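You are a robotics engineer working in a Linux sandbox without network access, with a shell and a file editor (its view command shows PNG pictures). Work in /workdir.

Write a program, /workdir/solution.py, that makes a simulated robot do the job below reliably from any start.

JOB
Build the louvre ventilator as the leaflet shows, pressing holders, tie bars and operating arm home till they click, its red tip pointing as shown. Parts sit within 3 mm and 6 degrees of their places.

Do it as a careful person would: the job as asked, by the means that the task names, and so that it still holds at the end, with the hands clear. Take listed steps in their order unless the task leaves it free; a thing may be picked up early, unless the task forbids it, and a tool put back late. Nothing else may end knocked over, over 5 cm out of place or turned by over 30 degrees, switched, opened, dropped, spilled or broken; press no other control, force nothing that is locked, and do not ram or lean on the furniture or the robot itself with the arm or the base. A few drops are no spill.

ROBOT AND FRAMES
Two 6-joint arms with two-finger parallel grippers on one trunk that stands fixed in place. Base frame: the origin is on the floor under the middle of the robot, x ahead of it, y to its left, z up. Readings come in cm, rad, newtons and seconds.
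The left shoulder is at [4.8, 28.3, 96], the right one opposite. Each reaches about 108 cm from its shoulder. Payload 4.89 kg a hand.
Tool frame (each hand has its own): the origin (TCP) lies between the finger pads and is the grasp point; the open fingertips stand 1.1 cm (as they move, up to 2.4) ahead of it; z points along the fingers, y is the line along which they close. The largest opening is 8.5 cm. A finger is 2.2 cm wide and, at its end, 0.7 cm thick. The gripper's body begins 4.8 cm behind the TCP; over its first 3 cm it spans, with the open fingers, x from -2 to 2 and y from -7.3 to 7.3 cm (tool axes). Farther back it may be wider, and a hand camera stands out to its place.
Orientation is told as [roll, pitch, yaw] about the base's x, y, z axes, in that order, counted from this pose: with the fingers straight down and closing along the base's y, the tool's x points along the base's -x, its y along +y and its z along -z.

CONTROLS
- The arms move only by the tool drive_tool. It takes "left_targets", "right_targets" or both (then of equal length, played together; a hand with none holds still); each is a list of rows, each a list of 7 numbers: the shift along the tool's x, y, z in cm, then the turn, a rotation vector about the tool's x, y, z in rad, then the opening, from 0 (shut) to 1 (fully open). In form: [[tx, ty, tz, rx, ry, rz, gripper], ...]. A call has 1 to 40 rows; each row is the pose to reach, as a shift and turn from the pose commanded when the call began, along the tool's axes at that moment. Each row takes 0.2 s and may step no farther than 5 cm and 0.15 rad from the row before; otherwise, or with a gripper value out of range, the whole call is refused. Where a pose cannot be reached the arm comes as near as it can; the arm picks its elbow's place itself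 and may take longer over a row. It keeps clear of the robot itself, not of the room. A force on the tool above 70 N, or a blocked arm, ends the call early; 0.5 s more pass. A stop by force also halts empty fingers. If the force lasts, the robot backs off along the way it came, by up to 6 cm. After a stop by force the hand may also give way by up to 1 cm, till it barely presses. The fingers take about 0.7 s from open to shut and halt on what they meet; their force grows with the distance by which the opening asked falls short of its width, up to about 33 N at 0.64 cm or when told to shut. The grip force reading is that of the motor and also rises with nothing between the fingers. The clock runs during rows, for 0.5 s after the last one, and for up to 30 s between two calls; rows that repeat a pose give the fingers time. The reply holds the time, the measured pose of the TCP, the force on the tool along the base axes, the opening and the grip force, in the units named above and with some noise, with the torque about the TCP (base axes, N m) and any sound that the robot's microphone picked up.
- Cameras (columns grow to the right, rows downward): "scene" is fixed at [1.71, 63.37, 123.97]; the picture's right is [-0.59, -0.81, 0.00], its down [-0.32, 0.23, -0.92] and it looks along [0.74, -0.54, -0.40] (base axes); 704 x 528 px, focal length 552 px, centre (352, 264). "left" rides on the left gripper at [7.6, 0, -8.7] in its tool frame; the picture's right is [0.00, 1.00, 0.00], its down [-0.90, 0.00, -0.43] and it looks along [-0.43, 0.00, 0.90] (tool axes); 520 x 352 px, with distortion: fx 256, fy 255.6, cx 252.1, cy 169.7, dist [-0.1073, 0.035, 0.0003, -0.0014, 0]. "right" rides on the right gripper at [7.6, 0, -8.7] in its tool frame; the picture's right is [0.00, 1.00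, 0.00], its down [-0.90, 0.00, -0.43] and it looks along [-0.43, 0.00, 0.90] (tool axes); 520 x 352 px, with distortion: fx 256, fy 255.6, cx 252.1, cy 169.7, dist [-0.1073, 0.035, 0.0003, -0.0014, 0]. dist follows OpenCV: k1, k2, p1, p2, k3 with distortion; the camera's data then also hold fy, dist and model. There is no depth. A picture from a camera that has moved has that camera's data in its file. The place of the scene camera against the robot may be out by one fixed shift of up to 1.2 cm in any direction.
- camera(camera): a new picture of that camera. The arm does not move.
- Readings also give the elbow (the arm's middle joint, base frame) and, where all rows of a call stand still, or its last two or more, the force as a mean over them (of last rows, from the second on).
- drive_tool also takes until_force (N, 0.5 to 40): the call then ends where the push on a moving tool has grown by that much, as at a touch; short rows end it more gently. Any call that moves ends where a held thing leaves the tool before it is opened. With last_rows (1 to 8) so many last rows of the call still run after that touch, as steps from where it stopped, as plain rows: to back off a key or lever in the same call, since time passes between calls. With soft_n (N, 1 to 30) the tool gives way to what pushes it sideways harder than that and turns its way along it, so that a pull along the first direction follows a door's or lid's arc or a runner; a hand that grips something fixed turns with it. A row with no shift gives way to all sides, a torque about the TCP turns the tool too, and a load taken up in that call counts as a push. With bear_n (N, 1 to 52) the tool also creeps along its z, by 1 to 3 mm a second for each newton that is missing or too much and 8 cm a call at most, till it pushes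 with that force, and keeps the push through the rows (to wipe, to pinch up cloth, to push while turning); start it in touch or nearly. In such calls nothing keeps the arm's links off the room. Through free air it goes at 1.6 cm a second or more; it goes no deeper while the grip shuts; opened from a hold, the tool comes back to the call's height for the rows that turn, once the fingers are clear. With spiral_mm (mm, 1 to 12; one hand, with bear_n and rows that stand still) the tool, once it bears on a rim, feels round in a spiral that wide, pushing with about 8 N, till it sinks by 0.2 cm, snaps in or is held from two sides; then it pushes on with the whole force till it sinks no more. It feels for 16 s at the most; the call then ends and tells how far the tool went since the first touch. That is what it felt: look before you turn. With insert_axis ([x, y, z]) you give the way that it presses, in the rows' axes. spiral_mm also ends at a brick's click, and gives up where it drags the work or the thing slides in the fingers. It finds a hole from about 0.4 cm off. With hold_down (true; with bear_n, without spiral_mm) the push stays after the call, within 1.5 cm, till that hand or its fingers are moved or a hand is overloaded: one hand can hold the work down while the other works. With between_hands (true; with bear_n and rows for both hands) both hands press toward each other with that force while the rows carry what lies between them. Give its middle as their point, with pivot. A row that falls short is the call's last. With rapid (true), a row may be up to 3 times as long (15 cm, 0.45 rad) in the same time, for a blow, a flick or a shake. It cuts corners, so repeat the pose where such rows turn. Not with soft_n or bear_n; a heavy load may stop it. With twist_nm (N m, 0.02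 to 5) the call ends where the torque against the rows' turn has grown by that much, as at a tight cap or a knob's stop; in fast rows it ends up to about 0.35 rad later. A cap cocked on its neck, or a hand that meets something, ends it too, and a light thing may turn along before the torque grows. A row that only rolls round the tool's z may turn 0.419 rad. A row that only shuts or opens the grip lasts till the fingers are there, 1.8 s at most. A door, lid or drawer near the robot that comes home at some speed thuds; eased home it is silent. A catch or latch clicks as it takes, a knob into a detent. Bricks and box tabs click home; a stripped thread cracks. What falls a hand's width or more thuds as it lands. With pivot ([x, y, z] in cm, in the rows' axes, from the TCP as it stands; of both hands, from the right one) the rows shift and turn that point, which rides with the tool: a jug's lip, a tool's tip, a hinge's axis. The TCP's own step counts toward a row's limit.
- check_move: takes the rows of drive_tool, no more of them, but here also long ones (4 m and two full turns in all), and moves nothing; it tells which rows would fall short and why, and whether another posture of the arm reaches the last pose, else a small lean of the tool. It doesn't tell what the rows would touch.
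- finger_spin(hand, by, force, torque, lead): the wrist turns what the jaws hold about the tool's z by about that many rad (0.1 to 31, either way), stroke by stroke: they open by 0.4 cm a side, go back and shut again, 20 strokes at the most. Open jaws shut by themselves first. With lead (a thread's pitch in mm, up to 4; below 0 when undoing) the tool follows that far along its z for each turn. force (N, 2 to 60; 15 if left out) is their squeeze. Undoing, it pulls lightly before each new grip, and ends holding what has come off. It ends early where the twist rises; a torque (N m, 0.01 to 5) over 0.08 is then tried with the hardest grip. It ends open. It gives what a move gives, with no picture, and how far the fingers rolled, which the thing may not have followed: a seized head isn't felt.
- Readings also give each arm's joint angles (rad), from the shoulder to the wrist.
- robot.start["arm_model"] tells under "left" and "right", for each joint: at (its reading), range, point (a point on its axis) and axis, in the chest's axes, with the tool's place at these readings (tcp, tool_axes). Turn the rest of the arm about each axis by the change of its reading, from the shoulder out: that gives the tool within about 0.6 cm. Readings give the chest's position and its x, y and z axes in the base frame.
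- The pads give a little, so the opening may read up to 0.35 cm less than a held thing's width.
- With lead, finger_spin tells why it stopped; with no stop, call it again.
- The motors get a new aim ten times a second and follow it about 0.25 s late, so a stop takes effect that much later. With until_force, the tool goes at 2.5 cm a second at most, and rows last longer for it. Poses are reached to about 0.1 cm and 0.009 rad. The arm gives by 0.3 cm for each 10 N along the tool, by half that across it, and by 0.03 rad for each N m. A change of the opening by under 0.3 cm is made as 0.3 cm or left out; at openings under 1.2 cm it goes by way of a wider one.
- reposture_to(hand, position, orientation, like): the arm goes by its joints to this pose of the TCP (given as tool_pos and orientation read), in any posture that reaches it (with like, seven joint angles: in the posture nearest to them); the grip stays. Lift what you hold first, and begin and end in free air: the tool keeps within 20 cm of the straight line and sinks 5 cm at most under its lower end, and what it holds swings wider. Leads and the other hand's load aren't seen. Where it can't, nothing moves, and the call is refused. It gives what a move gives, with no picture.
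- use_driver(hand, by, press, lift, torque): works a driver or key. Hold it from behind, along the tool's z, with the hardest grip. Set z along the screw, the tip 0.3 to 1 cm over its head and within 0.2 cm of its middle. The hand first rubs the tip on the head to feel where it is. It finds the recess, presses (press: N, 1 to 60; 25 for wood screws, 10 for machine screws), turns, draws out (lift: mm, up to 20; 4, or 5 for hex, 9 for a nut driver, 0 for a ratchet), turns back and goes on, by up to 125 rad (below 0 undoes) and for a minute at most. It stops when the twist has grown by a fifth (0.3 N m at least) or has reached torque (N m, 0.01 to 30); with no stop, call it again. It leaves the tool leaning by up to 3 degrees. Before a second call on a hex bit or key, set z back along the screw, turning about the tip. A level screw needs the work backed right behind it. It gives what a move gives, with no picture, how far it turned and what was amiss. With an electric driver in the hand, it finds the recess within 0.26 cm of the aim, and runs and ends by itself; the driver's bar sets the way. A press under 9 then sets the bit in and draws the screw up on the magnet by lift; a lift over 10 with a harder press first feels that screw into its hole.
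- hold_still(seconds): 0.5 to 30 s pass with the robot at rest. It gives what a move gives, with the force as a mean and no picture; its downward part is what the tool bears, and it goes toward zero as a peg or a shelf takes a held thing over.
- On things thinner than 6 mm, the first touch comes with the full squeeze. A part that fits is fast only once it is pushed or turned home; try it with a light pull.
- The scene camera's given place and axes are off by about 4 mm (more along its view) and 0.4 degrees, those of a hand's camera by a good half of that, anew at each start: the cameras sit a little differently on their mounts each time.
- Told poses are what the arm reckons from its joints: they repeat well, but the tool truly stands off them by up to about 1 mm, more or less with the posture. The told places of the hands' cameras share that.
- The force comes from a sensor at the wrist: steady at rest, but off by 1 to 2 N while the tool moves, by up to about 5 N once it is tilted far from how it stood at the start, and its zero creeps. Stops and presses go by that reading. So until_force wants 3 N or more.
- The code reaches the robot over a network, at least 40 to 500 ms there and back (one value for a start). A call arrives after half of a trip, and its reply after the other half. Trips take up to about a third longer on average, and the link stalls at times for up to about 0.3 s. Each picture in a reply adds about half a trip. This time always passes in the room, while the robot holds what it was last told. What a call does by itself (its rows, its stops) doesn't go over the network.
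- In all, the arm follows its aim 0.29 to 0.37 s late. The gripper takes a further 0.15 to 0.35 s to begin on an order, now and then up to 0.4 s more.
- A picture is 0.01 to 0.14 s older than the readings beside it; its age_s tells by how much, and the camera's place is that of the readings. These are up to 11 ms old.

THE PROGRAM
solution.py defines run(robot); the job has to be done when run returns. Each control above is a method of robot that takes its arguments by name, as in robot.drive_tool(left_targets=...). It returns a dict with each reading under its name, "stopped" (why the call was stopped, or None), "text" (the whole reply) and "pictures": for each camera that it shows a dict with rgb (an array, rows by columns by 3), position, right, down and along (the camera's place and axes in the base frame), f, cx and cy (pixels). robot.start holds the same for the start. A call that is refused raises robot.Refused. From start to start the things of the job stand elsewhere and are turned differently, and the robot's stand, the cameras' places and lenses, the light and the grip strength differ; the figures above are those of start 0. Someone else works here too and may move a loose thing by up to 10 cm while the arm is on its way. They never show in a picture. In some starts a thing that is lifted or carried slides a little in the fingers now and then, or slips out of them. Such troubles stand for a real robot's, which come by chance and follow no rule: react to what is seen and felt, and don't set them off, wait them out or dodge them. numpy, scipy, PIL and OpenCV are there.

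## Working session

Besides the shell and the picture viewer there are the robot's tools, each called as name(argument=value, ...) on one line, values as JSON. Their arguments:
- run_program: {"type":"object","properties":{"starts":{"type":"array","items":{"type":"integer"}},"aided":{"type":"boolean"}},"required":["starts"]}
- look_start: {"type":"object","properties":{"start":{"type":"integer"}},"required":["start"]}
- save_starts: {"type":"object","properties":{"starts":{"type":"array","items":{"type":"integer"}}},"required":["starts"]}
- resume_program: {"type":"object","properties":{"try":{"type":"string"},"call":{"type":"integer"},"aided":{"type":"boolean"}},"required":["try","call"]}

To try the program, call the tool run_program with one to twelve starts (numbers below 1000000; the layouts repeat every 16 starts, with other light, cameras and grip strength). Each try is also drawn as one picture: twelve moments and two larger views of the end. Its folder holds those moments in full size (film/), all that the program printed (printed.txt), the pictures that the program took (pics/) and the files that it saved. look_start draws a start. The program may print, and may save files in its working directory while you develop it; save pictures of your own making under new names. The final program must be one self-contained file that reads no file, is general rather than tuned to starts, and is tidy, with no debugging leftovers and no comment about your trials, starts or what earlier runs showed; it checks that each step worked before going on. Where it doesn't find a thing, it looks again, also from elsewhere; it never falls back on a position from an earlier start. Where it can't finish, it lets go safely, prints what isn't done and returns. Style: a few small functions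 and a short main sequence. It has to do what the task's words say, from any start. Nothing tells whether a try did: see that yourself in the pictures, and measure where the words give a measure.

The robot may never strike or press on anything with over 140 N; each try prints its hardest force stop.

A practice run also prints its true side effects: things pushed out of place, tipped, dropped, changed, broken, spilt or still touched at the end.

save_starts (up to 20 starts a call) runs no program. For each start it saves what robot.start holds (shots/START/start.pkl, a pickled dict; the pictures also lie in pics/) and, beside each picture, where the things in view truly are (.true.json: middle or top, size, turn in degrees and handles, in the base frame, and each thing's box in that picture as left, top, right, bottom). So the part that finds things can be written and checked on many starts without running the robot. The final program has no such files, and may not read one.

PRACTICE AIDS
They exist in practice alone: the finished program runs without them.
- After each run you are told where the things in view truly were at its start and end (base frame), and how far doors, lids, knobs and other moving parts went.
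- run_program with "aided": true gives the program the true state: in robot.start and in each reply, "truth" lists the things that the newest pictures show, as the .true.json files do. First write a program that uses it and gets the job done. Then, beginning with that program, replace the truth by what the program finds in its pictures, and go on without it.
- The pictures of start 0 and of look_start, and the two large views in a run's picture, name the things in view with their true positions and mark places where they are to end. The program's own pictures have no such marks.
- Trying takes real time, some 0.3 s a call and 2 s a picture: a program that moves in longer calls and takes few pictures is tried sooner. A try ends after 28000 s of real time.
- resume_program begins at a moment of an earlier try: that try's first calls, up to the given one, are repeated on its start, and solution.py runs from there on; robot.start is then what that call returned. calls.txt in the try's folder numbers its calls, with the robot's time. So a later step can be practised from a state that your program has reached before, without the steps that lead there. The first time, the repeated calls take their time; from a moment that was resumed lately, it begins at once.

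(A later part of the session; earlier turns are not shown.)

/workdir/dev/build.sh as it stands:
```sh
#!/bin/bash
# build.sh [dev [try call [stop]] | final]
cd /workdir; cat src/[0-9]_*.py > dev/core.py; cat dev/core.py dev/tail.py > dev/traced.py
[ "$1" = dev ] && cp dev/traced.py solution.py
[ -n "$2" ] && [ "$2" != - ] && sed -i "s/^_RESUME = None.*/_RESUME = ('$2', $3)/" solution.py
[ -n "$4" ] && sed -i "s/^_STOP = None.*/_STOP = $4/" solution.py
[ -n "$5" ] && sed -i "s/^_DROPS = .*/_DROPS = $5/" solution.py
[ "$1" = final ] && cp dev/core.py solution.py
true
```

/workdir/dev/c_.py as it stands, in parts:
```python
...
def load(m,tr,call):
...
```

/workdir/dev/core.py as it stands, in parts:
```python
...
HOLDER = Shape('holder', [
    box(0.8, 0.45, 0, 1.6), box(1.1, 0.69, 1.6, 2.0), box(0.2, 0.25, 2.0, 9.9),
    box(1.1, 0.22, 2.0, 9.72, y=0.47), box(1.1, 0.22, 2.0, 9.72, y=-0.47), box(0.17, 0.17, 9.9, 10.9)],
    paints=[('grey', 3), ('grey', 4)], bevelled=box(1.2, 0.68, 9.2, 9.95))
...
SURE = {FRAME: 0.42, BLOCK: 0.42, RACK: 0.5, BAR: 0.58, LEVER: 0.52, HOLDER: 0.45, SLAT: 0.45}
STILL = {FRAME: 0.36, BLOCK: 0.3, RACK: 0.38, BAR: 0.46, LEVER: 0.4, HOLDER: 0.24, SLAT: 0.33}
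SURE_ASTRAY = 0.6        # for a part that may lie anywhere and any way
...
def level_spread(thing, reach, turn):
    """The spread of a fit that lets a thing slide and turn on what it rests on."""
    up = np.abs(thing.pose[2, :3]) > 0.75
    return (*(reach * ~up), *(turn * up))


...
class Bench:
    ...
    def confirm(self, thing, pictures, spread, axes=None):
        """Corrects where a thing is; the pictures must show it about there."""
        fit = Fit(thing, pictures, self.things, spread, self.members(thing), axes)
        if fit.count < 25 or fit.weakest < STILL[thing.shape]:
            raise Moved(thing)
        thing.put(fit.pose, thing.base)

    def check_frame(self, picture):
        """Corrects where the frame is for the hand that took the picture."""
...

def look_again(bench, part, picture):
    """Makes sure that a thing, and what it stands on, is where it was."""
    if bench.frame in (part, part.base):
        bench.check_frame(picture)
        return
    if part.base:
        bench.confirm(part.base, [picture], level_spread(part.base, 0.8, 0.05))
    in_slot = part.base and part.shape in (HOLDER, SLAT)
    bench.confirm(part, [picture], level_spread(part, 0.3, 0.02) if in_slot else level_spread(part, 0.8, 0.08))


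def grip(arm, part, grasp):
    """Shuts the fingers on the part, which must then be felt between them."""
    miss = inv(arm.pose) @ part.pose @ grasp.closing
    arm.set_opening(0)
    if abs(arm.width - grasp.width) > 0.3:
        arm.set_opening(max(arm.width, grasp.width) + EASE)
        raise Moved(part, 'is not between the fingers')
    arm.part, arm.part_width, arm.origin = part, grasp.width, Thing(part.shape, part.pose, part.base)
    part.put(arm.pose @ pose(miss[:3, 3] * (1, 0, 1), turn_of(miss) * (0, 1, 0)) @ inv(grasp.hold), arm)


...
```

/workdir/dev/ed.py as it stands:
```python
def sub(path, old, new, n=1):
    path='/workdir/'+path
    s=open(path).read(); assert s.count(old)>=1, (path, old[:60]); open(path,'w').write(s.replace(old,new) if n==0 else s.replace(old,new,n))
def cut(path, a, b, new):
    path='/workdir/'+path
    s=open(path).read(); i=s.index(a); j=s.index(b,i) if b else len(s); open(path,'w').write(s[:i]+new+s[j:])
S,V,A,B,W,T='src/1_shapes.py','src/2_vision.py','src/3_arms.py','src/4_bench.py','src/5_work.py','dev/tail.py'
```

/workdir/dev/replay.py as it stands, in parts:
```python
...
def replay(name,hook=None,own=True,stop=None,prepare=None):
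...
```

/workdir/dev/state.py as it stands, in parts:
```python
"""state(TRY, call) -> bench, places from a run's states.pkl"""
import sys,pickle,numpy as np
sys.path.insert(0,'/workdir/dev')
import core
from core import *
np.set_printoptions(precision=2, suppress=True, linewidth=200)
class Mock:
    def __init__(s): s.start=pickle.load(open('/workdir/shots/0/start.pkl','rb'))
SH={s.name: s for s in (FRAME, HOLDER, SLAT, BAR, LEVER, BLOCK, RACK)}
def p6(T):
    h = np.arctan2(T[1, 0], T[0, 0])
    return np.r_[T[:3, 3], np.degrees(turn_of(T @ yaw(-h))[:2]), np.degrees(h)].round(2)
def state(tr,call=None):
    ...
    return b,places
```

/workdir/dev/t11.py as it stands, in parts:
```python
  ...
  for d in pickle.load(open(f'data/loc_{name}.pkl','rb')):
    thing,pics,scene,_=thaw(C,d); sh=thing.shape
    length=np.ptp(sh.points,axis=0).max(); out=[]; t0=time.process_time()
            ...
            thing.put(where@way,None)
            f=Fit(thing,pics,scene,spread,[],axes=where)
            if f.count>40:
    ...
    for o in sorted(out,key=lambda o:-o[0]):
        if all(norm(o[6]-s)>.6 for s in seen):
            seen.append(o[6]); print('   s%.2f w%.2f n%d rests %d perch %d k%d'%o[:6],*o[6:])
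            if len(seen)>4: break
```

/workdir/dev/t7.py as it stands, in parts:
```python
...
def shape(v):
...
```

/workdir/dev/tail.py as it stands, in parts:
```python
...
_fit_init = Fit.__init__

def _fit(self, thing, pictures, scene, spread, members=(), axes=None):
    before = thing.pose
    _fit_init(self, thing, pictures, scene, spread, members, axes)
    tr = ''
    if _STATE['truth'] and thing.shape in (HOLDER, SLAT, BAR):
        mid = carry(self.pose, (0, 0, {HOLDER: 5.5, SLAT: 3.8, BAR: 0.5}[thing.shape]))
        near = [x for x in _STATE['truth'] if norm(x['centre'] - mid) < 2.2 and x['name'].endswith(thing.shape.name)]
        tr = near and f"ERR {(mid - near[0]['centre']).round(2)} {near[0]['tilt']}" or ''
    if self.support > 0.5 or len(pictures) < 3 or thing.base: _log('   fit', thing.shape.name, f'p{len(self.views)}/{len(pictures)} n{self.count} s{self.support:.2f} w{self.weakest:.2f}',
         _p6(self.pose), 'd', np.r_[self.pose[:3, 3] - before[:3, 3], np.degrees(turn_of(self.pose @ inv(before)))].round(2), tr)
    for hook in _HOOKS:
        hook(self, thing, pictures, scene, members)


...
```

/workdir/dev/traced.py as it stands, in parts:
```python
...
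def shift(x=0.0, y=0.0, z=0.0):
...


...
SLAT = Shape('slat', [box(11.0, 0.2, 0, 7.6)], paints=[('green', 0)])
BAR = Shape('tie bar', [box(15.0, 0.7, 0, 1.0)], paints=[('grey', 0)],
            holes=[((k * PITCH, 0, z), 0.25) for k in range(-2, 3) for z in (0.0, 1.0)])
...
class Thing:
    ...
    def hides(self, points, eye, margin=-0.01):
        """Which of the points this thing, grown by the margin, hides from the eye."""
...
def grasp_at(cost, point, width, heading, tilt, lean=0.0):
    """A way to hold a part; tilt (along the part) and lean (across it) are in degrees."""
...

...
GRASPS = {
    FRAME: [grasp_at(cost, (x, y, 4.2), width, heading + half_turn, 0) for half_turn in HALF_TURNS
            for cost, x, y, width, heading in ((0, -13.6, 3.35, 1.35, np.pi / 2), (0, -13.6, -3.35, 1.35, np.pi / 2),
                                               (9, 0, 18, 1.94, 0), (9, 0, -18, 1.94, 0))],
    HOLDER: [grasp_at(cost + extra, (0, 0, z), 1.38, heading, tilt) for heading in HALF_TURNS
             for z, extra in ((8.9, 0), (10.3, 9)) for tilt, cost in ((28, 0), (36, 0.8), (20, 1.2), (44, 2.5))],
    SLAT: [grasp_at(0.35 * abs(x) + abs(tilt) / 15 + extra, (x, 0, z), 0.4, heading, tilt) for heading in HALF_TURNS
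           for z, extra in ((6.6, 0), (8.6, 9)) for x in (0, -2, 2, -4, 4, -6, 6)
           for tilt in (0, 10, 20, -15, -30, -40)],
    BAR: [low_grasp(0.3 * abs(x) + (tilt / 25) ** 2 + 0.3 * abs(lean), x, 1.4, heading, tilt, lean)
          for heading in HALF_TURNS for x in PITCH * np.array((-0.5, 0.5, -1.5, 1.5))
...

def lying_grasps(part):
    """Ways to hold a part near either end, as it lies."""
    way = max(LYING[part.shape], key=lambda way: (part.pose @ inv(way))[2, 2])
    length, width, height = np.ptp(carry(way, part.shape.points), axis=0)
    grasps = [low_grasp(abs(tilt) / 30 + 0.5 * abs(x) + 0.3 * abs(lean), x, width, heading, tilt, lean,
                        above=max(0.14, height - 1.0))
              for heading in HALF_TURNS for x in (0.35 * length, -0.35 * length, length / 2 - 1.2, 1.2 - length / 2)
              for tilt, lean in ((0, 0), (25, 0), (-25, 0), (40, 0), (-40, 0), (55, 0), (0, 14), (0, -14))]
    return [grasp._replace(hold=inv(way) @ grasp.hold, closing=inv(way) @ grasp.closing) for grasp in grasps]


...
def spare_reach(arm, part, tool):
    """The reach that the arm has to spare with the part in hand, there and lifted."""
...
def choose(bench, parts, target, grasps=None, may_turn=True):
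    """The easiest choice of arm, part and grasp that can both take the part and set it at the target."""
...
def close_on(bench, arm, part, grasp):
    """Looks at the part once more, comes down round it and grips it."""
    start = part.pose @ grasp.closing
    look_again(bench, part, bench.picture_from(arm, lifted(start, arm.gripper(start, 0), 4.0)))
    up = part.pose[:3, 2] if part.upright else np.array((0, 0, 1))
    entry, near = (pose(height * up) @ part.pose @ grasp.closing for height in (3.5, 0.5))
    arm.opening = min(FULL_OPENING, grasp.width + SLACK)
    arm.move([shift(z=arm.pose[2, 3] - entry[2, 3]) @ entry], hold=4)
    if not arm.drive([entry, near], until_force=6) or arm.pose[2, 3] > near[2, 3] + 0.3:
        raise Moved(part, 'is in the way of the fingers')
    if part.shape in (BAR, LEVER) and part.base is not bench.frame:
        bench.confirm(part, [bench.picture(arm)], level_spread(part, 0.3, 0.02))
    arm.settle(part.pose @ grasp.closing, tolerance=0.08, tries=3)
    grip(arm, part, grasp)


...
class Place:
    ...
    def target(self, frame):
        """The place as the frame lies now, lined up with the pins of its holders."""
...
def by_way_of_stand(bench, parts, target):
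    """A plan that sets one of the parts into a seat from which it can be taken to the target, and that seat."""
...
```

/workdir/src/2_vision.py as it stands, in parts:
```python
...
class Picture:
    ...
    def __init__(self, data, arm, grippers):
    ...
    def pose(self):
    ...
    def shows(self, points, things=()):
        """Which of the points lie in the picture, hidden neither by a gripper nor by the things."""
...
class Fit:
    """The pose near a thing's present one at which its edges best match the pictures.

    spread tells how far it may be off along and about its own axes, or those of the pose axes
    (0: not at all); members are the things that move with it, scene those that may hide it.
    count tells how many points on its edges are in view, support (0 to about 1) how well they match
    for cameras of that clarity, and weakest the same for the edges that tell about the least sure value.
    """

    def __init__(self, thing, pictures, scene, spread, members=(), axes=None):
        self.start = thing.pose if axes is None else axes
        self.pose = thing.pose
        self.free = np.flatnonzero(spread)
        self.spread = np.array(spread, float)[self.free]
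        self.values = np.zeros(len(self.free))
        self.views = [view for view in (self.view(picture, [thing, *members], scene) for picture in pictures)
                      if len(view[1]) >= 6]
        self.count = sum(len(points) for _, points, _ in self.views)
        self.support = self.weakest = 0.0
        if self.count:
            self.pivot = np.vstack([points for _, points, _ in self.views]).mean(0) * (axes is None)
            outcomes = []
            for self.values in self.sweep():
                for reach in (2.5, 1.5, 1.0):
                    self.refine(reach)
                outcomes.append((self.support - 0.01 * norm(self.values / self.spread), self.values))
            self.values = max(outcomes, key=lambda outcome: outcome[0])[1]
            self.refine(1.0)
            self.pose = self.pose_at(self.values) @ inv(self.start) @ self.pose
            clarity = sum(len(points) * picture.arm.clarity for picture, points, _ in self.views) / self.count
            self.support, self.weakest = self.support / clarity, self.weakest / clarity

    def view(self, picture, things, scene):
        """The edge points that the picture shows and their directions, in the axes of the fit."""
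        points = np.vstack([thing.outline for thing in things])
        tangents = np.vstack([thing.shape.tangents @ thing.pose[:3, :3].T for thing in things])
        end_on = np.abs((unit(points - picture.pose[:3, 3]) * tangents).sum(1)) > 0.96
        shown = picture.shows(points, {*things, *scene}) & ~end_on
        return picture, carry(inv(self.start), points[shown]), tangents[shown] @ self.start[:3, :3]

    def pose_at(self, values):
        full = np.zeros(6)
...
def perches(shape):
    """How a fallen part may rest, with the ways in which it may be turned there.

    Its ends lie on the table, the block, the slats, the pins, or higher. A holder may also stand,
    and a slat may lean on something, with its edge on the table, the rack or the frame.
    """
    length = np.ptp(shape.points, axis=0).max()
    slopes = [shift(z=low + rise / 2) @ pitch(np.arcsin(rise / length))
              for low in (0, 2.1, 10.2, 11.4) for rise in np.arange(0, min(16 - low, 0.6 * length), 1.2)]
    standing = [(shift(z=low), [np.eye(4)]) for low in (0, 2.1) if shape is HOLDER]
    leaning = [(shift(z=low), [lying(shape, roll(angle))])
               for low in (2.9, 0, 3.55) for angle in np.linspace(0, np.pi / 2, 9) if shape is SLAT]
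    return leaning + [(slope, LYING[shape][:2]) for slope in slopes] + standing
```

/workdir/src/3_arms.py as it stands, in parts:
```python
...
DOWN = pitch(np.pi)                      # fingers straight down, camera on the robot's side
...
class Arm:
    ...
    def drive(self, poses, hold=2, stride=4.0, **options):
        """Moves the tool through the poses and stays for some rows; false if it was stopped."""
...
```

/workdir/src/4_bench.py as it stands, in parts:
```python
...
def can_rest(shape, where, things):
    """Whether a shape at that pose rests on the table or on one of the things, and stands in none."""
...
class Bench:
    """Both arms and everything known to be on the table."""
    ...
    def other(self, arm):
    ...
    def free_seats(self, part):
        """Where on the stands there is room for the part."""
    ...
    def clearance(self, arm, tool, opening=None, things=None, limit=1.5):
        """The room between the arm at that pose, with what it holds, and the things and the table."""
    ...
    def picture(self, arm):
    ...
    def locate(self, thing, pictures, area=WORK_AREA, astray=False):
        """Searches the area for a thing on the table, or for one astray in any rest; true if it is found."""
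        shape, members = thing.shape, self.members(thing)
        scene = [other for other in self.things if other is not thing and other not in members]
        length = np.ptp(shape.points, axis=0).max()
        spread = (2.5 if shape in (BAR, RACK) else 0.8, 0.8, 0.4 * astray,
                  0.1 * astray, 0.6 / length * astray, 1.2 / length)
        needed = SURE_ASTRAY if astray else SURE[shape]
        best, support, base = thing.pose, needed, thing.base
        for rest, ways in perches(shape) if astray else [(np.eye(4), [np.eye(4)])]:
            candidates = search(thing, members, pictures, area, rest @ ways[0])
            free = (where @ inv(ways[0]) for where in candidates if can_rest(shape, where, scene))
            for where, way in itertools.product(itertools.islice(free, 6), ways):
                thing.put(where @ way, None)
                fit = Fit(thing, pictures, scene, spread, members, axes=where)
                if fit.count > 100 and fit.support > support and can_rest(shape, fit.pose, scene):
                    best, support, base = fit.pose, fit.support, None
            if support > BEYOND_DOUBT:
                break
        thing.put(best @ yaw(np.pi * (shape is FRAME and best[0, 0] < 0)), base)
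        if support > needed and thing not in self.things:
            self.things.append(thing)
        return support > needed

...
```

```bash
cd /workdir/dev && python - <<'E'
from ed import *
sub(V,'''    (0: not at all); members are the things that move with it, scene those that may hide it.
''','''    (0: not at all); members are the things that move with it, scene those that may hide it,
    and rivals those whose edges could be taken for its own.
''')
sub(V,"    def __init__(self, thing, pictures, scene, spread, members=(), axes=None):","    def __init__(self, thing, pictures, scene, spread, members=(), axes=None, rivals=()):")
sub(V,'''        self.views = [view for view in (self.view(picture, [thing, *members], scene) for picture in pictures)
                      if len(view[1]) >= 6]
''','''        self.views = [view for view in (self.view(picture, [thing, *members], scene, rivals) for picture in pictures)
                      if len(view[1]) >= 6]
''')
sub(V,"    def view(self, picture, things, scene):","    def view(self, picture, things, scene, rivals):")
sub(V,'''        shown = picture.shows(points, {*things, *scene}) & ~end_on
''','''        shown = picture.shows(points, {*things, *scene}) & ~end_on
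        for rival in rivals:
            shown &= ~rival.hides(points, picture.pose[:3, 3], 0.5)
''')
sub(B,"                fit = Fit(thing, pictures, scene, spread, members, axes=where)\n","                fit = Fit(thing, pictures, scene, spread, members, where, rivals)\n")
sub(B,'''        length = np.ptp(shape.points, axis=0).max()
        spread = (2.5''','''        rivals = [other for other in scene if other.shape is shape and astray]
        length = np.ptp(shape.points, axis=0).max()
        spread = (2.5''')
sub(T,"def _fit(self, thing, pictures, scene, spread, members=(), axes=None):","def _fit(self, thing, pictures, scene, spread, members=(), axes=None, rivals=()):")
sub(T,"_fit_init(self, thing, pictures, scene, spread, members, axes)","_fit_init(self, thing, pictures, scene, spread, members, axes, rivals)")
sub('dev/t11.py',"axes=where)","where,[o for o in scene if o.shape is sh])")
E
./build.sh; python t11.py 036_start41 038_start49 038_start51 038_start52 038_start56 | cut -c1-120
```

```text
036_start41 346 slat 37
  truth [array([71.4, 39.9, 80.8])]
   s0.78 w0.62 n188 rests 1 perch 0 k0 [71.36 39.98 80.79] [ 1.    0.09 -0.  ] [0.   0.01 1.  ]
   s0.60 w0.45 n72 rests 1 perch 17 k10 [68.1  23.27 74.25] [ 1.   -0.01  0.  ] [-0.01 -1.    0.03]
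   s0.60 w0.41 n129 rests 1 perch 3 k4 [70.19 29.49 80.4 ] [-0.99 -0.1  -0.  ] [-0.06  0.54  0.84]
   s0.56 w0.41 n55 rests 1 perch 15 k8 [68.29 23.03 75.72] [-1.  0. -0.] [0.   0.93 0.37]
   s0.53 w0.32 n234 rests 1 perch 20 k0 [70.75 41.29 81.06] [1.   0.09 0.  ] [ 0.03 -0.35  0.94]
038_start49 360 slat 37
  truth [array([76.3, 46.1, 79.8])]
   s0.77 w0.74 n138 rests 1 perch 4 k0 [76.3  45.9  79.75] [ 0.98  0.18 -0.  ] [ 0.11 -0.59  0.8 ]
   s0.63 w0.23 n115 rests 1 perch 3 k2 [78.35 34.12 79.55] [-0.98 -0.18  0.  ] [-0.1   0.58  0.81]
   s0.50 w0.46 n121 rests 1 perch 2 k3 [78.13 34.69 80.16] [0.98 0.18 0.  ] [ 0.07 -0.42  0.9 ]
   s0.49 w0.24 n53 rests 1 perch 15 k10 [73.44 27.66 75.69] [-1.  0.  0.] [0.   0.93 0.38]
   s0.49 w0.23 n79 rests 1 perch 14 k5 [78.58 27.37 75.97] [ 1.   -0.01 -0.  ] [-0.01 -0.86  0.52]
038_start51 400 slat 43
  truth [array([83.5, 17.5, 76. ])]
   s0.65 w0.58 n173 rests 1 perch 15 k0 [83.44 17.39 75.83] [ 1.   -0.02 -0.  ] [-0.02 -0.9   0.44]
   s0.54 w0.24 n123 rests 1 perch 20 k0 [76.46 10.02 80.81] [ 1.   -0.01  0.  ] [-0.01 -0.47  0.88]
   s0.52 w0.40 n73 rests 1 perch 3 k2 [89.28 33.23 79.92] [ 0.98 -0.22 -0.02] [-0.11 -0.54  0.84]
   s0.51 w0.23 n102 rests 1 perch 23 k2 [79.7  10.89 79.67] [ 1.   -0.03 -0.01] [-0.02 -0.83  0.56]
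   s0.50 w0.46 n173 rests 1 perch 19 k0 [77.74  7.76 81.56] [-1.    0.01  0.  ] [0.   0.12 0.99]
038_start52 478 slat 35
  truth [array([80.8, -1.5, 78.8])]
   s0.79 w0.29 n47 rests 0 perch 9 k2 [77.15 -4.99 77.8 ] [ 1.  0. -0.] [ 0.   -0.01  1.  ]
   s0.72 w0.41 n114 rests 1 perch 20 k2 [77.53 10.14 80.79] [ 1. -0.  0.] [-0.   -0.47  0.88]
   s0.65 w0.32 n51 rests 0 perch 9 k3 [77.53  8.13 77.8 ] [1. 0. 0.] [-0.   -0.01  1.  ]
   s0.60 w0.29 n119 rests 1 perch 5 k7 [75.19 10.68 79.14] [ 1. -0.  0.] [-0.   -0.86  0.51]
   s0.60 w0.35 n67 rests 0 perch 21 k1 [77.04  9.67 80.86] [ 1.  0. -0.] [ 0.   -0.57  0.82]
038_start56 395 slat 41
  truth [array([78.9, 25. , 76.9])]
   s0.76 w0.67 n221 rests 1 perch 12 k0 [78.86 24.95 76.83] [ 1.   -0.01 -0.01] [-0.   -0.68  0.73]
   s0.56 w0.30 n146 rests 1 perch 20 k0 [76.06 19.79 80.82] [ 1. -0.  0.] [-0.   -0.5   0.87]
   s0.55 w0.27 n138 rests 1 perch 20 k2 [73.96 20.   80.82] [ 1. -0. -0.] [ 0.   -0.44  0.9 ]
   s0.55 w0.40 n54 rests 1 perch 16 k6 [78.37 18.5  74.92] [-1.  0.  0.] [0.   0.98 0.17]
   s0.54 w0.35 n55 rests 1 perch 30 k5 [74.89 18.22 76.  ] [ 0.99 -0.01 -0.16] [-0.01 -1.   -0.  ]
```

```bash
cd /workdir/dev && sed -i 's/    thing,pics,scene,_=thaw(C,d); sh=thing.shape/    if len(d["pics"])>3: continue\n    thing,pics,scene,_=thaw(C,d); sh=thing.shape/; s/if len(seen)>4: break/if len(seen)>1: break/; s/norm(o\[6\]-s)>.6/norm(o[6]-s)>2/' t11.py; (python t11.py 028 > /tmp/a.txt &  python t11.py 030 033 > /tmp/b.txt; wait); cat /tmp/a.txt /tmp/b.txt | cut -c1-100; grep -h -B3 -E "locate (operating arm|tie bar) True" ../runs/035_start{35,40,42,45}/trace.txt | grep -E "^\[[0-9]{3}" | sed 's/  */ /g' | cut -c1-110
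```

```text
028 584 tie bar 66
  truth [array([ 87.8, -53.5,  74.5])]
   s0.86 w0.82 n198 rests 0 perch 1 k0 [ 87.32 -42.96  74.43] [ 1.   -0.01 -0.02] [ 0.02 -0.    1.  
   s0.85 w0.83 n412 rests 1 perch 0 k1 [ 87.89 -53.58  74.44] [-0.98  0.18 -0.  ] [-0.    0.02  1.  
028 606 tie bar 80
  truth [array([ 87.8, -53.5,  74.5])]
   s0.85 w0.83 n410 rests 1 perch 0 k0 [ 80.73 -39.69  74.49] [0.99 0.11 0.  ] [ 0.   -0.04  1.  ]
   s0.82 w0.81 n338 rests 1 perch 0 k1 [ 87.86 -53.57  74.49] [-0.98  0.18 -0.  ] [-0. -0.  1.]
028 742 tie bar 77
  truth [array([ 87.8, -53.5,  74.5])]
   s0.84 w0.81 n412 rests 1 perch 0 k1 [ 87.86 -53.53  74.53] [-0.98  0.18 -0.  ] [-0.   -0.02  1.  
   s0.68 w0.56 n378 rests 1 perch 0 k5 [ 81.27 -52.34  74.54] [-0.98  0.18  0.  ] [-0.   -0.01  1.  
030 569 tie bar 77
  truth []
   s0.81 w0.76 n207 rests 0 perch 1 k0 [ 97.38 -31.37  74.53] [ 1.    0.   -0.02] [0.02 0.   1.  ]
   s0.71 w0.61 n386 rests 1 perch 14 k0 [ 80.6  -24.32  76.87] [ 0.94  0.33 -0.  ] [ 0.33 -0.94  0.0
030 605 tie bar 76
  truth []
   s0.87 w0.86 n368 rests 1 perch 26 k0 [77.94  3.5  84.76] [-0.38  0.92 -0.  ] [0.01 0.   1.  ]
   s0.75 w0.66 n355 rests 1 perch 26 k2 [75.37  9.68 84.77] [-0.38  0.92  0.  ] [0.01 0.   1.  ]
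030 883 operating arm 12
  truth []
   s0.34 w0.19 n240 rests 1 perch 4 k0 [ 56.36 -40.9   77.46] [ 0.01  0.85 -0.53] [0.02 0.53 0.85]
   s0.32 w0.27 n278 rests 1 perch 3 k0 [ 56.48 -38.11  76.25] [-0.02  0.92 -0.4 ] [0.02 0.4  0.92]
033 73 holder 30
  truth [array([81. ,  2.6, 79.5])]
   s0.70 w0.63 n321 rests 1 perch 21 k2 [80.97  2.57 79.56] [ 1.   -0.01  0.  ] [-0.   -0.01  1.  ]
   s0.52 w0.46 n381 rests 0 perch 6 k1 [66.62  9.27 76.53] [ 1.   -0.03 -0.07] [-0.02 -1.    0.01]
033 85 holder 32
  truth [array([81. ,  2.6, 79.5])]
   s0.79 w0.77 n403 rests 1 perch 21 k0 [80.99  2.54 79.51] [ 1.   -0.01  0.01] [-0.01 -0.01  1.  ]
   s0.54 w0.52 n295 rests 1 perch 8 k2 [ 75.17 -17.94  77.69] [ 0.1  -0.99  0.07] [-0.97 -0.11 -0.22
033 99 holder 46
  truth [array([81. ,  2.6, 79.5])]
   s0.51 w0.47 n323 rests 1 perch 1 k8 [102.02  -5.97  75.29] [ 0.99 -0.13  0.01] [-0.13 -0.98 -0.12
   s0.50 w0.45 n131 rests 1 perch 9 k31 [67.82 -7.15 78.58] [-0.99 -0.09  0.04] [-0.1   0.95 -0.31]
[566] fit tie bar p3/3 n342 s0.54 w0.45 [ 74.08 -42.02 74.37 -88.67 6.49 175.82] d [ 0.85 -0.4 -0.33 1.09 -0.0
[566] fit tie bar p3/3 n411 s0.60 w0.44 [ 82.24 -41.92 73.88 0.94 -0.06 175.81] d [-0.85 0.25 -0.12 0.94 -0.06
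[566] fit tie bar p3/3 n275 s0.59 w0.44 [ 62.15 -40.51 73.9 -0.4 0.21 176.05] d [-0.64 0.25 -0.1 -0.4 0.21 -0.
[566] locate tie bar True [ 75.55 -41.48 73.93 -1.18 0.02 175.86] 1.1s
[709] fit operating arm p3/3 n436 s0.56 w0.50 [ 65.3 -24.52 74.71 -29.55 -86.14 -108.9 ] d [ 0.03 -0.11 -0.08 
[709] fit operating arm p3/3 n463 s0.59 w0.53 [ 64.56 -24.19 74.23 2.43 -2.93 -108.42] d [ 0.41 0.01 -0.81 -4.
[709] fit operating arm p3/3 n431 s0.53 w0.46 [ 65.23 -24.47 75.13 -25.14 -87.51 -108.02] d [ 0.36 0.05 -0.7 -
[709] locate operating arm True [ 64.61 -24.28 73.91 -1.34 -1.99 -109.16] 6.6s
[724] fit tie bar p3/3 n361 s0.53 w0.38 [ 78.46 -32.85 74.39 86.57 16.87 10.93] d [ 0.66 -0. -0.31 -1.81 -0.15
[724] fit tie bar p3/3 n349 s0.61 w0.46 [ 73.43 -34.56 73.88 -0.47 -0.28 11.08] d [ 0.79 -0.16 -0.12 -0.47 -0.
[724] fit tie bar p3/3 n417 s0.54 w0.47 [ 99.74 -29.43 73.97 -0.32 -0.19 10.97] d [ 0.85 0.06 -0.03 -0.32 -0.1
[724] locate tie bar True [ 86.58 -31.98 73.94 -0.34 -0.2 11.01] 1.2s
[717] fit operating arm p3/3 n394 s0.59 w0.56 [ 64. -55.82 74.88 -81.39 43.29 151.75] d [ 0.29 -0.14 0.09 -2.1
[717] fit operating arm p3/3 n432 s0.62 w0.51 [ 64.4 -55.15 74.39 -3.6 -2.53 151.6 ] d [-0.1 -0.31 -0.65 -0.05
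[717] fit operating arm p3/3 n400 s0.59 w0.53 [ 63.99 -55.79 75.19 -82.76 39.62 152.14] d [-0.06 -0.31 -0.63 -
[717] locate operating arm True [ 64.35 -55.15 74.11 -2.31 1.06 151.35] 7.0s
```

```bash
cd /workdir/dev && python - <<'E'
from ed import *
sub(B,'''                if fit.count > 100 and fit.support > support and can_rest(shape, fit.pose, scene):
''','''                doubtful = fit.count <= 100 or astray and fit.weakest < needed - 0.1
                if fit.support > support and not doubtful and can_rest(shape, fit.pose, scene):
''')
cut(W,"    SLAT: [grasp_at(0.35","    BAR: [low_grasp",'''    SLAT: [*(grasp_at(0.35 * abs(x) + abs(tilt) / 15 + extra, (x, 0, z), 0.4, heading, tilt)
             for heading in HALF_TURNS for z, extra in ((6.6, 0), (8.6, 9))
             for x in (0, -2, 2, -4, 4, -6, 6) for tilt in (0, 10, 20, -15, -30, -40)),
           *(grasp_at(20, (-11.2 * np.sign(tilt) * np.cos(heading), 0, z), 0.4, heading, tilt)
             for heading in HALF_TURNS for z in (3.6, 2.8) for tilt in (65, -65, 75, -75))],
''')
sub(W,'''def lying_grasps(part):''','''def way_in(part, grasp):
    """The direction from which the fingers come: along an upright part, unless they take it by its end."""
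    if not part.upright:
        return np.array((0, 0, 1))
    return part.pose[:3, 2] if grasp.hold[2, 2] < -0.5 else -(part.pose @ grasp.hold)[:3, 2]


def lying_grasps(part):''')
sub(W,'''    up = part.pose[:3, 2] if part.upright else np.array((0, 0, 1))
    entry, near = (pose(height * up) @ part.pose @ grasp.closing for height in (3.5, 0.5))
''','''    entry, near = (pose(back * way_in(part, grasp)) @ part.pose @ grasp.closing for back in (3.5, 0.5))
''')
sub(W,"    if not arm.drive([entry, near], until_force=6) or arm.pose[2, 3] > near[2, 3] + 0.3:","    if not arm.drive([entry, near], until_force=6) or arm.pose[2, 3] > near[2, 3] + 0.3:")
E
./build.sh; cat > d_.py <<'E'
from state import *
import time
for tr in ('038_start49','038_start54'):
    b,places=state(tr); print(tr,max(pickle.load(open(f'/workdir/runs/{tr}/states.pkl','rb'))))
    place=next(p for p in places if not p.part); parts=[t for t in b.things if t.shape is SLAT and t.base is not b.frame]
    t0=time.time(); print(place.name,[p6(p.pose) for p in parts],choose(b,parts,place.target(b.frame)))
    try:
        plan,seat=by_way_of_stand(b,parts,place.target(b.frame)); print(plan.arm.name,p6(plan.part.pose),plan.grasp.hold.round(2),p6(seat.pose),time.time()-t0)
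    except Trouble as e:
        print(e)
        for p in parts:
            for g in GRASPS[SLAT][-16:]:
                T=p.pose@g.hold; a=b.arms[0]
                print(p6(T@inv(DOWN)),round(spare_reach(a,p,T),1),round(b.clearance(a,shift(z=.4)@T,1.55,[t for t in b.things if t is not p]),2))
E
python d_.py
```

```text
038_start49 487
slat 4 [array([76.39, 44.12, 74.8 ,  0.  ,  0.  , 10.1 ]), array([75.89, 48.13, 76.81, 36.09,  6.87, 10.21])] None
no way to bring the slat to its place
[ 65.36  42.15  78.4   11.4  -63.99  10.1 ] 29.6 -1.03
[ 87.41  46.08  78.4  -11.4   63.99  10.1 ] -18.6 0.0
[ 65.36  42.15  78.4   13.15 -73.84  10.1 ] 29.2 -5.59
[ 87.41  46.08  78.4  -13.15  73.84  10.1 ] -21.2 0.0
[ 65.36  42.15  77.6   11.4  -63.99  10.1 ] 29.6 -1.83
[ 87.41  46.08  77.6  -11.4   63.99  10.1 ] -18.5 0.01
[ 65.36  42.15  77.6   13.15 -73.84  10.1 ] 29.2 -6.39
[ 87.41  46.08  77.6  -13.15  73.84  10.1 ] -21.2 0.07
[  87.41   46.08   78.4   -11.4    63.99 -169.9 ] -18.6 -0.96
[  65.36   42.15   78.4    11.4   -63.99 -169.9 ] -2.5 -1.03
[  87.41   46.08   78.4   -13.15   73.84 -169.9 ] -21.2 -2.8
[  65.36   42.15   78.4    13.15  -73.84 -169.9 ] -2.8 -5.59
[  87.41   46.08   77.6   -11.4    63.99 -169.9 ] -18.5 -1.76
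[  65.36   42.15   77.6    11.4   -63.99 -169.9 ] -2.5 -1.83
[  87.41   46.08   77.6   -13.15   73.84 -169.9 ] -21.2 -3.6
[  65.36   42.15   77.6    13.15  -73.84 -169.9 ] -2.8 -6.39
[ 65.27  44.03  79.77  14.57 -68.94 -41.54] 19.6 -1.82
[ 87.31  48.    79.62 -11.07  70.35  62.58] -19.9 0.0
[ 65.27  44.03  79.77   1.26 -78.82 -55.25] 23.1 -5.42
[ 87.31  48.    79.62 -27.22  74.84  76.5 ] -22.1 0.0
[ 65.18  44.5   79.13  14.57 -68.94 -41.54] 19.6 -2.47
[ 87.22  48.47  78.98 -11.07  70.35  62.58] -19.7 0.06
[ 65.18  44.5   79.13   1.26 -78.82 -55.25] 23.1 -6.07
[ 87.22  48.47  78.98 -27.22  74.84  76.5 ] -22.0 0.0
[  87.31   48.     79.62  -11.07   70.35 -117.42] -19.9 0.0
[ 65.27  44.03  79.77  14.57 -68.94 138.46] 8.4 -1.82
[  87.31   48.     79.62  -27.22   74.84 -103.5 ] -22.1 -1.12
[ 65.27  44.03  79.77   1.26 -78.82 124.75] 9.4 -5.42
[  87.22   48.47   78.98  -11.07   70.35 -117.42] -19.7 -0.25
[ 65.18  44.5   79.13  14.57 -68.94 138.46] 8.5 -2.47
[  87.22   48.47   78.98  -27.22   74.84 -103.5 ] -22.0 -1.76
[ 65.18  44.5   79.13   1.26 -78.82 124.75] 9.5 -6.07
038_start54 511
slat 4 [array([85.47, 38.65, 74.8 ,  0.  ,  0.  ,  4.87]), array([85.24, 42.67, 76.75, 36.4 ,  3.24,  4.82])] None
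no way to bring the slat to its place
[ 74.31  37.7   78.4    5.52 -64.77   4.87] 32.9 -1.03
[96.63 39.6  78.4  -5.52 64.77  4.87] -27.7 0.0
[ 74.31  37.7   78.4    6.37 -74.73   4.87] 32.7 -5.59
[96.63 39.6  78.4  -6.37 74.73  4.87] -30.4 0.0
[ 74.31  37.7   77.6    5.52 -64.77   4.87] 32.9 -1.83
[96.63 39.6  77.6  -5.52 64.77  4.87] -27.6 0.03
[ 74.31  37.7   77.6    6.37 -74.73   4.87] 32.7 -6.39
[96.63 39.6  77.6  -6.37 74.73  4.87] -30.4 0.03
[  96.63   39.6    78.4    -5.52   64.77 -175.13] -27.7 -0.96
[  74.31   37.7    78.4     5.52  -64.77 -175.13] -2.6 -1.03
[  96.63   39.6    78.4    -6.37   74.73 -175.13] -30.4 -2.8
[  74.31   37.7    78.4     6.37  -74.73 -175.13] -2.8 -5.59
[  96.63   39.6    77.6    -5.52   64.77 -175.13] -27.6 -1.76
[  74.31   37.7    77.6     5.52  -64.77 -175.13] -2.6 -1.83
[  96.63   39.6    77.6    -6.37   74.73 -175.13] -30.4 -3.6
[  74.31   37.7    77.6     6.37  -74.73 -175.13] -2.8 -6.39
[ 74.27  39.6   79.68   7.81 -70.18 -46.97] 22.9 -1.99
[96.59 41.48 79.61 -4.32 70.83 56.9 ] -28.8 0.0
[ 74.27  39.6   79.68  -6.44 -78.76 -60.76] 26.6 -5.59
[ 96.59  41.48  79.61 -19.93  76.86  70.79] -31.1 0.0
[ 74.23  40.07  79.03   7.81 -70.18 -46.97] 22.9 -2.63
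[96.55 41.95 78.97 -4.32 70.83 56.9 ] -28.7 0.02
[ 74.23  40.07  79.03  -6.44 -78.76 -60.76] 26.6 -6.23
[ 96.55  41.95  78.97 -19.93  76.86  70.79] -31.0 0.0
[  96.59   41.48   79.61   -4.32   70.83 -123.1 ] -28.8 0.0
[ 74.27  39.6   79.68   7.81 -70.18 133.03] 8.5 -1.99
[  96.59   41.48   79.61  -19.93   76.86 -109.21] -31.1 -1.11
[ 74.27  39.6   79.68  -6.44 -78.76 119.24] 9.3 -5.59
[  96.55   41.95   78.97   -4.32   70.83 -123.1 ] -28.7 -0.23
[ 74.23  40.07  79.03   7.81 -70.18 133.03] 8.5 -2.63
[  96.55   41.95   78.97  -19.93   76.86 -109.21] -31.0 -1.75
[ 74.23  40.07  79.03  -6.44 -78.76 119.24] 9.4 -6.23
```

```bash
cd /workdir/dev && cat > e_.py <<'E'
from state import *
for tr in ('038_start49','038_start54'):
    b,places=state(tr); p=[t for t in b.things if t.shape is SLAT and t.base is None][0]; a=b.arms[0]
    for tilt in (45,50,55,60):
        print(tr,tilt,[[round(b.clearance(a,shift(z=.4)@p.pose@grasp_at(0,(-x,0,z),.4,0,tilt).hold,1.55,[t for t in b.things if t is not p]),2) for z in (2.2,2.8,3.4,4.0)] for x in (10.2,10.7,11.2)])
    free=b.free_seats(p)
    print([[round(b.clearance(a,s.pose@grasp_at(0,(-10.7,0,z),.4,np.pi*(s.pose[0,0]<0),tilt).hold,1.1,[t for t in b.things if t is not p]),2) for tilt in (50,55)] for s in free[:3] for z in (2.8,3.4)])
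E
python e_.py | sed 's/np.float64//g'
```

```text
038_start49 45 [[(0.0), (0.0), (0.0), (0.0)], [(0.0), (0.0), (0.0), (0.0)], [(0.0), (0.0), (0.0), (0.0)]]
038_start49 50 [[(0.0), (0.0), (0.0), (0.0)], [(0.0), (0.0), (0.0), (0.0)], [(0.06), (0.0), (0.0), (0.0)]]
038_start49 55 [[(0.0), (0.0), (0.0), (0.0)], [(0.0), (0.0), (0.0), (0.0)], [(0.14), (0.0), (0.0), (0.0)]]
038_start49 60 [[(-1.15), (-0.66), (-0.18), (0.0)], [(-1.15), (-0.66), (-0.17), (0.0)], [(-1.14), (-0.66), (-0.17), (0.0)]]
[[(0.22), (-0.15)], [(0.53), (0.45)], [(0.22), (-0.15)], [(0.53), (0.45)], [(0.2), (-0.15)], [(0.18), (0.38)]]
038_start54 45 [[(0.0), (0.0), (0.0), (0.0)], [(0.0), (0.0), (0.0), (0.0)], [(0.0), (0.0), (0.0), (0.0)]]
038_start54 50 [[(0.0), (0.0), (0.0), (0.0)], [(0.0), (0.0), (0.0), (0.0)], [(0.0), (0.0), (0.0), (0.0)]]
038_start54 55 [[(0.0), (0.0), (0.0), (0.0)], [(0.0), (0.0), (0.0), (0.0)], [(0.0), (0.0), (0.0), (0.0)]]
038_start54 60 [[(-1.31), (-0.82), (-0.34), (0.0)], [(-1.31), (-0.82), (-0.34), (0.0)], [(-1.31), (-0.82), (-0.33), (0.0)]]
[[(0.2), (-0.15)], [(0.18), (0.38)], [(0.22), (-0.15)], [(0.53), (0.45)], [(0.22), (-0.15)], [(0.53), (0.45)]]
```

```bash
cd /workdir/dev && python - <<'E'
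from ed import *
cut(W,"    SLAT: [*(grasp_at(0.35","    BAR: [low_grasp",'''    SLAT: [grasp_at(0.35 * abs(x) + abs(tilt) / 15 + extra, (x, 0, z), 0.4, heading, tilt)
           for heading in HALF_TURNS for z, extra in ((6.6, 0), (8.6, 9))
           for x in (0, -2, 2, -4, 4, -6, 6) for tilt in (0, 10, 20, -15, -30, -40)],
''')
cut(W,"def way_in(part, grasp):","def lying_grasps(part):","")
sub(W,'''    entry, near = (pose(back * way_in(part, grasp)) @ part.pose @ grasp.closing for back in (3.5, 0.5))
''','''    up = part.pose[:3, 2] if part.upright else np.array((0, 0, 1))
    entry, near = (pose(height * up) @ part.pose @ grasp.closing for height in (3.5, 0.5))
''')
E
./build.sh; cat > f_.py <<'E'
from replay import *
import io,contextlib
for name in sys.argv[1:]:
    out=[]; fits=[]
    def hook(m,fit,thing,pictures,scene,members):
        if len(pictures)>=8 and fit.count>100: fits.append((fit.support,fit.weakest,fit.pose[:3,3].copy()))
    def prepare(m):
        plain=m.Bench.locate
        def locate(b,thing,*a,**k):
            fits.clear(); r=plain(b,thing,*a,**k); fits.sort(key=lambda f:-f[0])
            false=[f[0] for f in fits if np.linalg.norm(f[2]-fits[0][2])>2]
            out.append(f"{thing.shape.name[:5]} {fits[0][0]:.2f}/{(false+[0])[0]:.2f}{'' if r else ' NO'}")
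            if len(out)==6: out.append('clar %.2f %.2f'%(b.arms[0].clarity,b.arms[1].clarity)); raise Done
            return r
        m.Bench.locate=locate
    with contextlib.redirect_stdout(io.StringIO()): replay(name,hook,False,None,prepare)
    print(name,' | '.join(out),flush=True)
E
(python f_.py 035_start43 035_start39 035_start45 035_start40 035_start38 035_start47 > /tmp/a.txt & python f_.py 038_start55 038_start53 038_start49 038_start56 038_start48 038_start51 > /tmp/b.txt; wait); cat /tmp/a.txt /tmp/b.txt
```

```text
035_start43 frame 0.60/0.50 | block 0.59/0.50 | rack 0.69/0.55 | opera 0.67/0.46 | tie b 0.84/0.76 | tie b 0.77/0.60 | clar 0.95 0.79
035_start39 frame 0.64/0.56 | block 0.64/0.54 | rack 0.69/0.55 | opera 0.70/0.39 | tie b 0.84/0.81 | tie b 0.81/0.69 | clar 0.93 1.00
035_start45 frame 0.66/0.55 | block 0.60/0.50 | rack 0.73/0.56 | opera 0.67/0.37 | tie b 0.83/0.80 | tie b 0.80/0.70 | clar 1.00 0.89
035_start40 frame 0.73/0.59 | block 0.62/0.53 | rack 0.72/0.58 | opera 0.72/0.41 | tie b 0.88/0.78 | tie b 0.78/0.66 | clar 1.00 0.87
035_start38 frame 0.82/0.68 | block 0.73/0.62 | rack 0.81/0.71 | opera 0.77/0.46 | tie b 0.88/0.85 | tie b 0.85/0.64 | clar 1.00 1.00
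035_start47 frame 0.71/0.59 | block 0.68/0.57 | rack 0.72/0.60 | opera 0.73/0.26 | tie b 0.86/0.83 | tie b 0.83/0.65 | clar 0.97 0.99
038_start55 frame 0.66/0.54 | block 0.57/0.49 | rack 0.68/0.54 | opera 0.74/0.37 | tie b 0.79/0.78 | tie b 0.78/0.57 | clar 1.00 0.88
038_start53 frame 0.66/0.57 | block 0.54/0.47 | rack 0.67/0.57 | opera 0.65/0.36 | tie b 0.82/0.78 | tie b 0.78/0.56 | clar 1.00 0.85
038_start49 frame 0.58/0.49 | block 0.55/0.47 | rack 0.74/0.55 | opera 0.63/0.42 | tie b 0.81/0.72 | tie b 0.72/0.54 | clar 1.00 0.91
038_start56 frame 0.65/0.55 | block 0.67/0.56 | rack 0.77/0.59 | opera 0.77/0.39 | tie b 0.89/0.84 | tie b 0.84/0.69 | clar 1.00 0.92
038_start48 frame 0.71/0.60 | block 0.65/0.60 | rack 0.78/0.59 | opera 0.77/0.42 | tie b 0.82/0.81 | tie b 0.81/0.66 | clar 0.90 0.99
038_start51 frame 0.79/0.63 | block 0.74/0.63 | rack 0.75/0.59 | opera 0.82/0.45 | tie b 0.89/0.86 | tie b 0.86/0.72 | clar 0.87 1.00
```

```bash
cd /workdir/dev && python - <<'E'
from ed import *
cut(W,"def look_again(bench, part, picture):","def grip(",'''def look_again(bench, part, picture):
    """Makes sure that a thing, and what it stands on, is where it was; a part in a slot goes with its stand."""
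    if bench.frame in (part, part.base):
        bench.check_frame(picture)
        return
    if part.base:
        bench.confirm(part.base, [picture], level_spread(part.base, 0.8, 0.05))
    if part.base and part.shape in (HOLDER, SLAT):
        with contextlib.suppress(Moved):
            bench.confirm(part, [picture], level_spread(part, 0.3, 0.02))
    else:
        bench.confirm(part, [picture], level_spread(part, 0.8, 0.08))


''')
sub(B,"HOLDER: 0.24, SLAT: 0.33}","HOLDER: 0.3, SLAT: 0.33}")
E
cd /workdir && dev/build.sh dev && awk 'length>120' dev/core.py; grep -n -E "^_(RESUME|STOP|DROPS) =" solution.py; diff dev/final_v1.py dev/core.py | grep -c '^[<>]'
```

```text
1642:_RESUME = None  # RESUME
1643:_STOP = None  # STOP
1644:_DROPS = []  # DROPS
69
```

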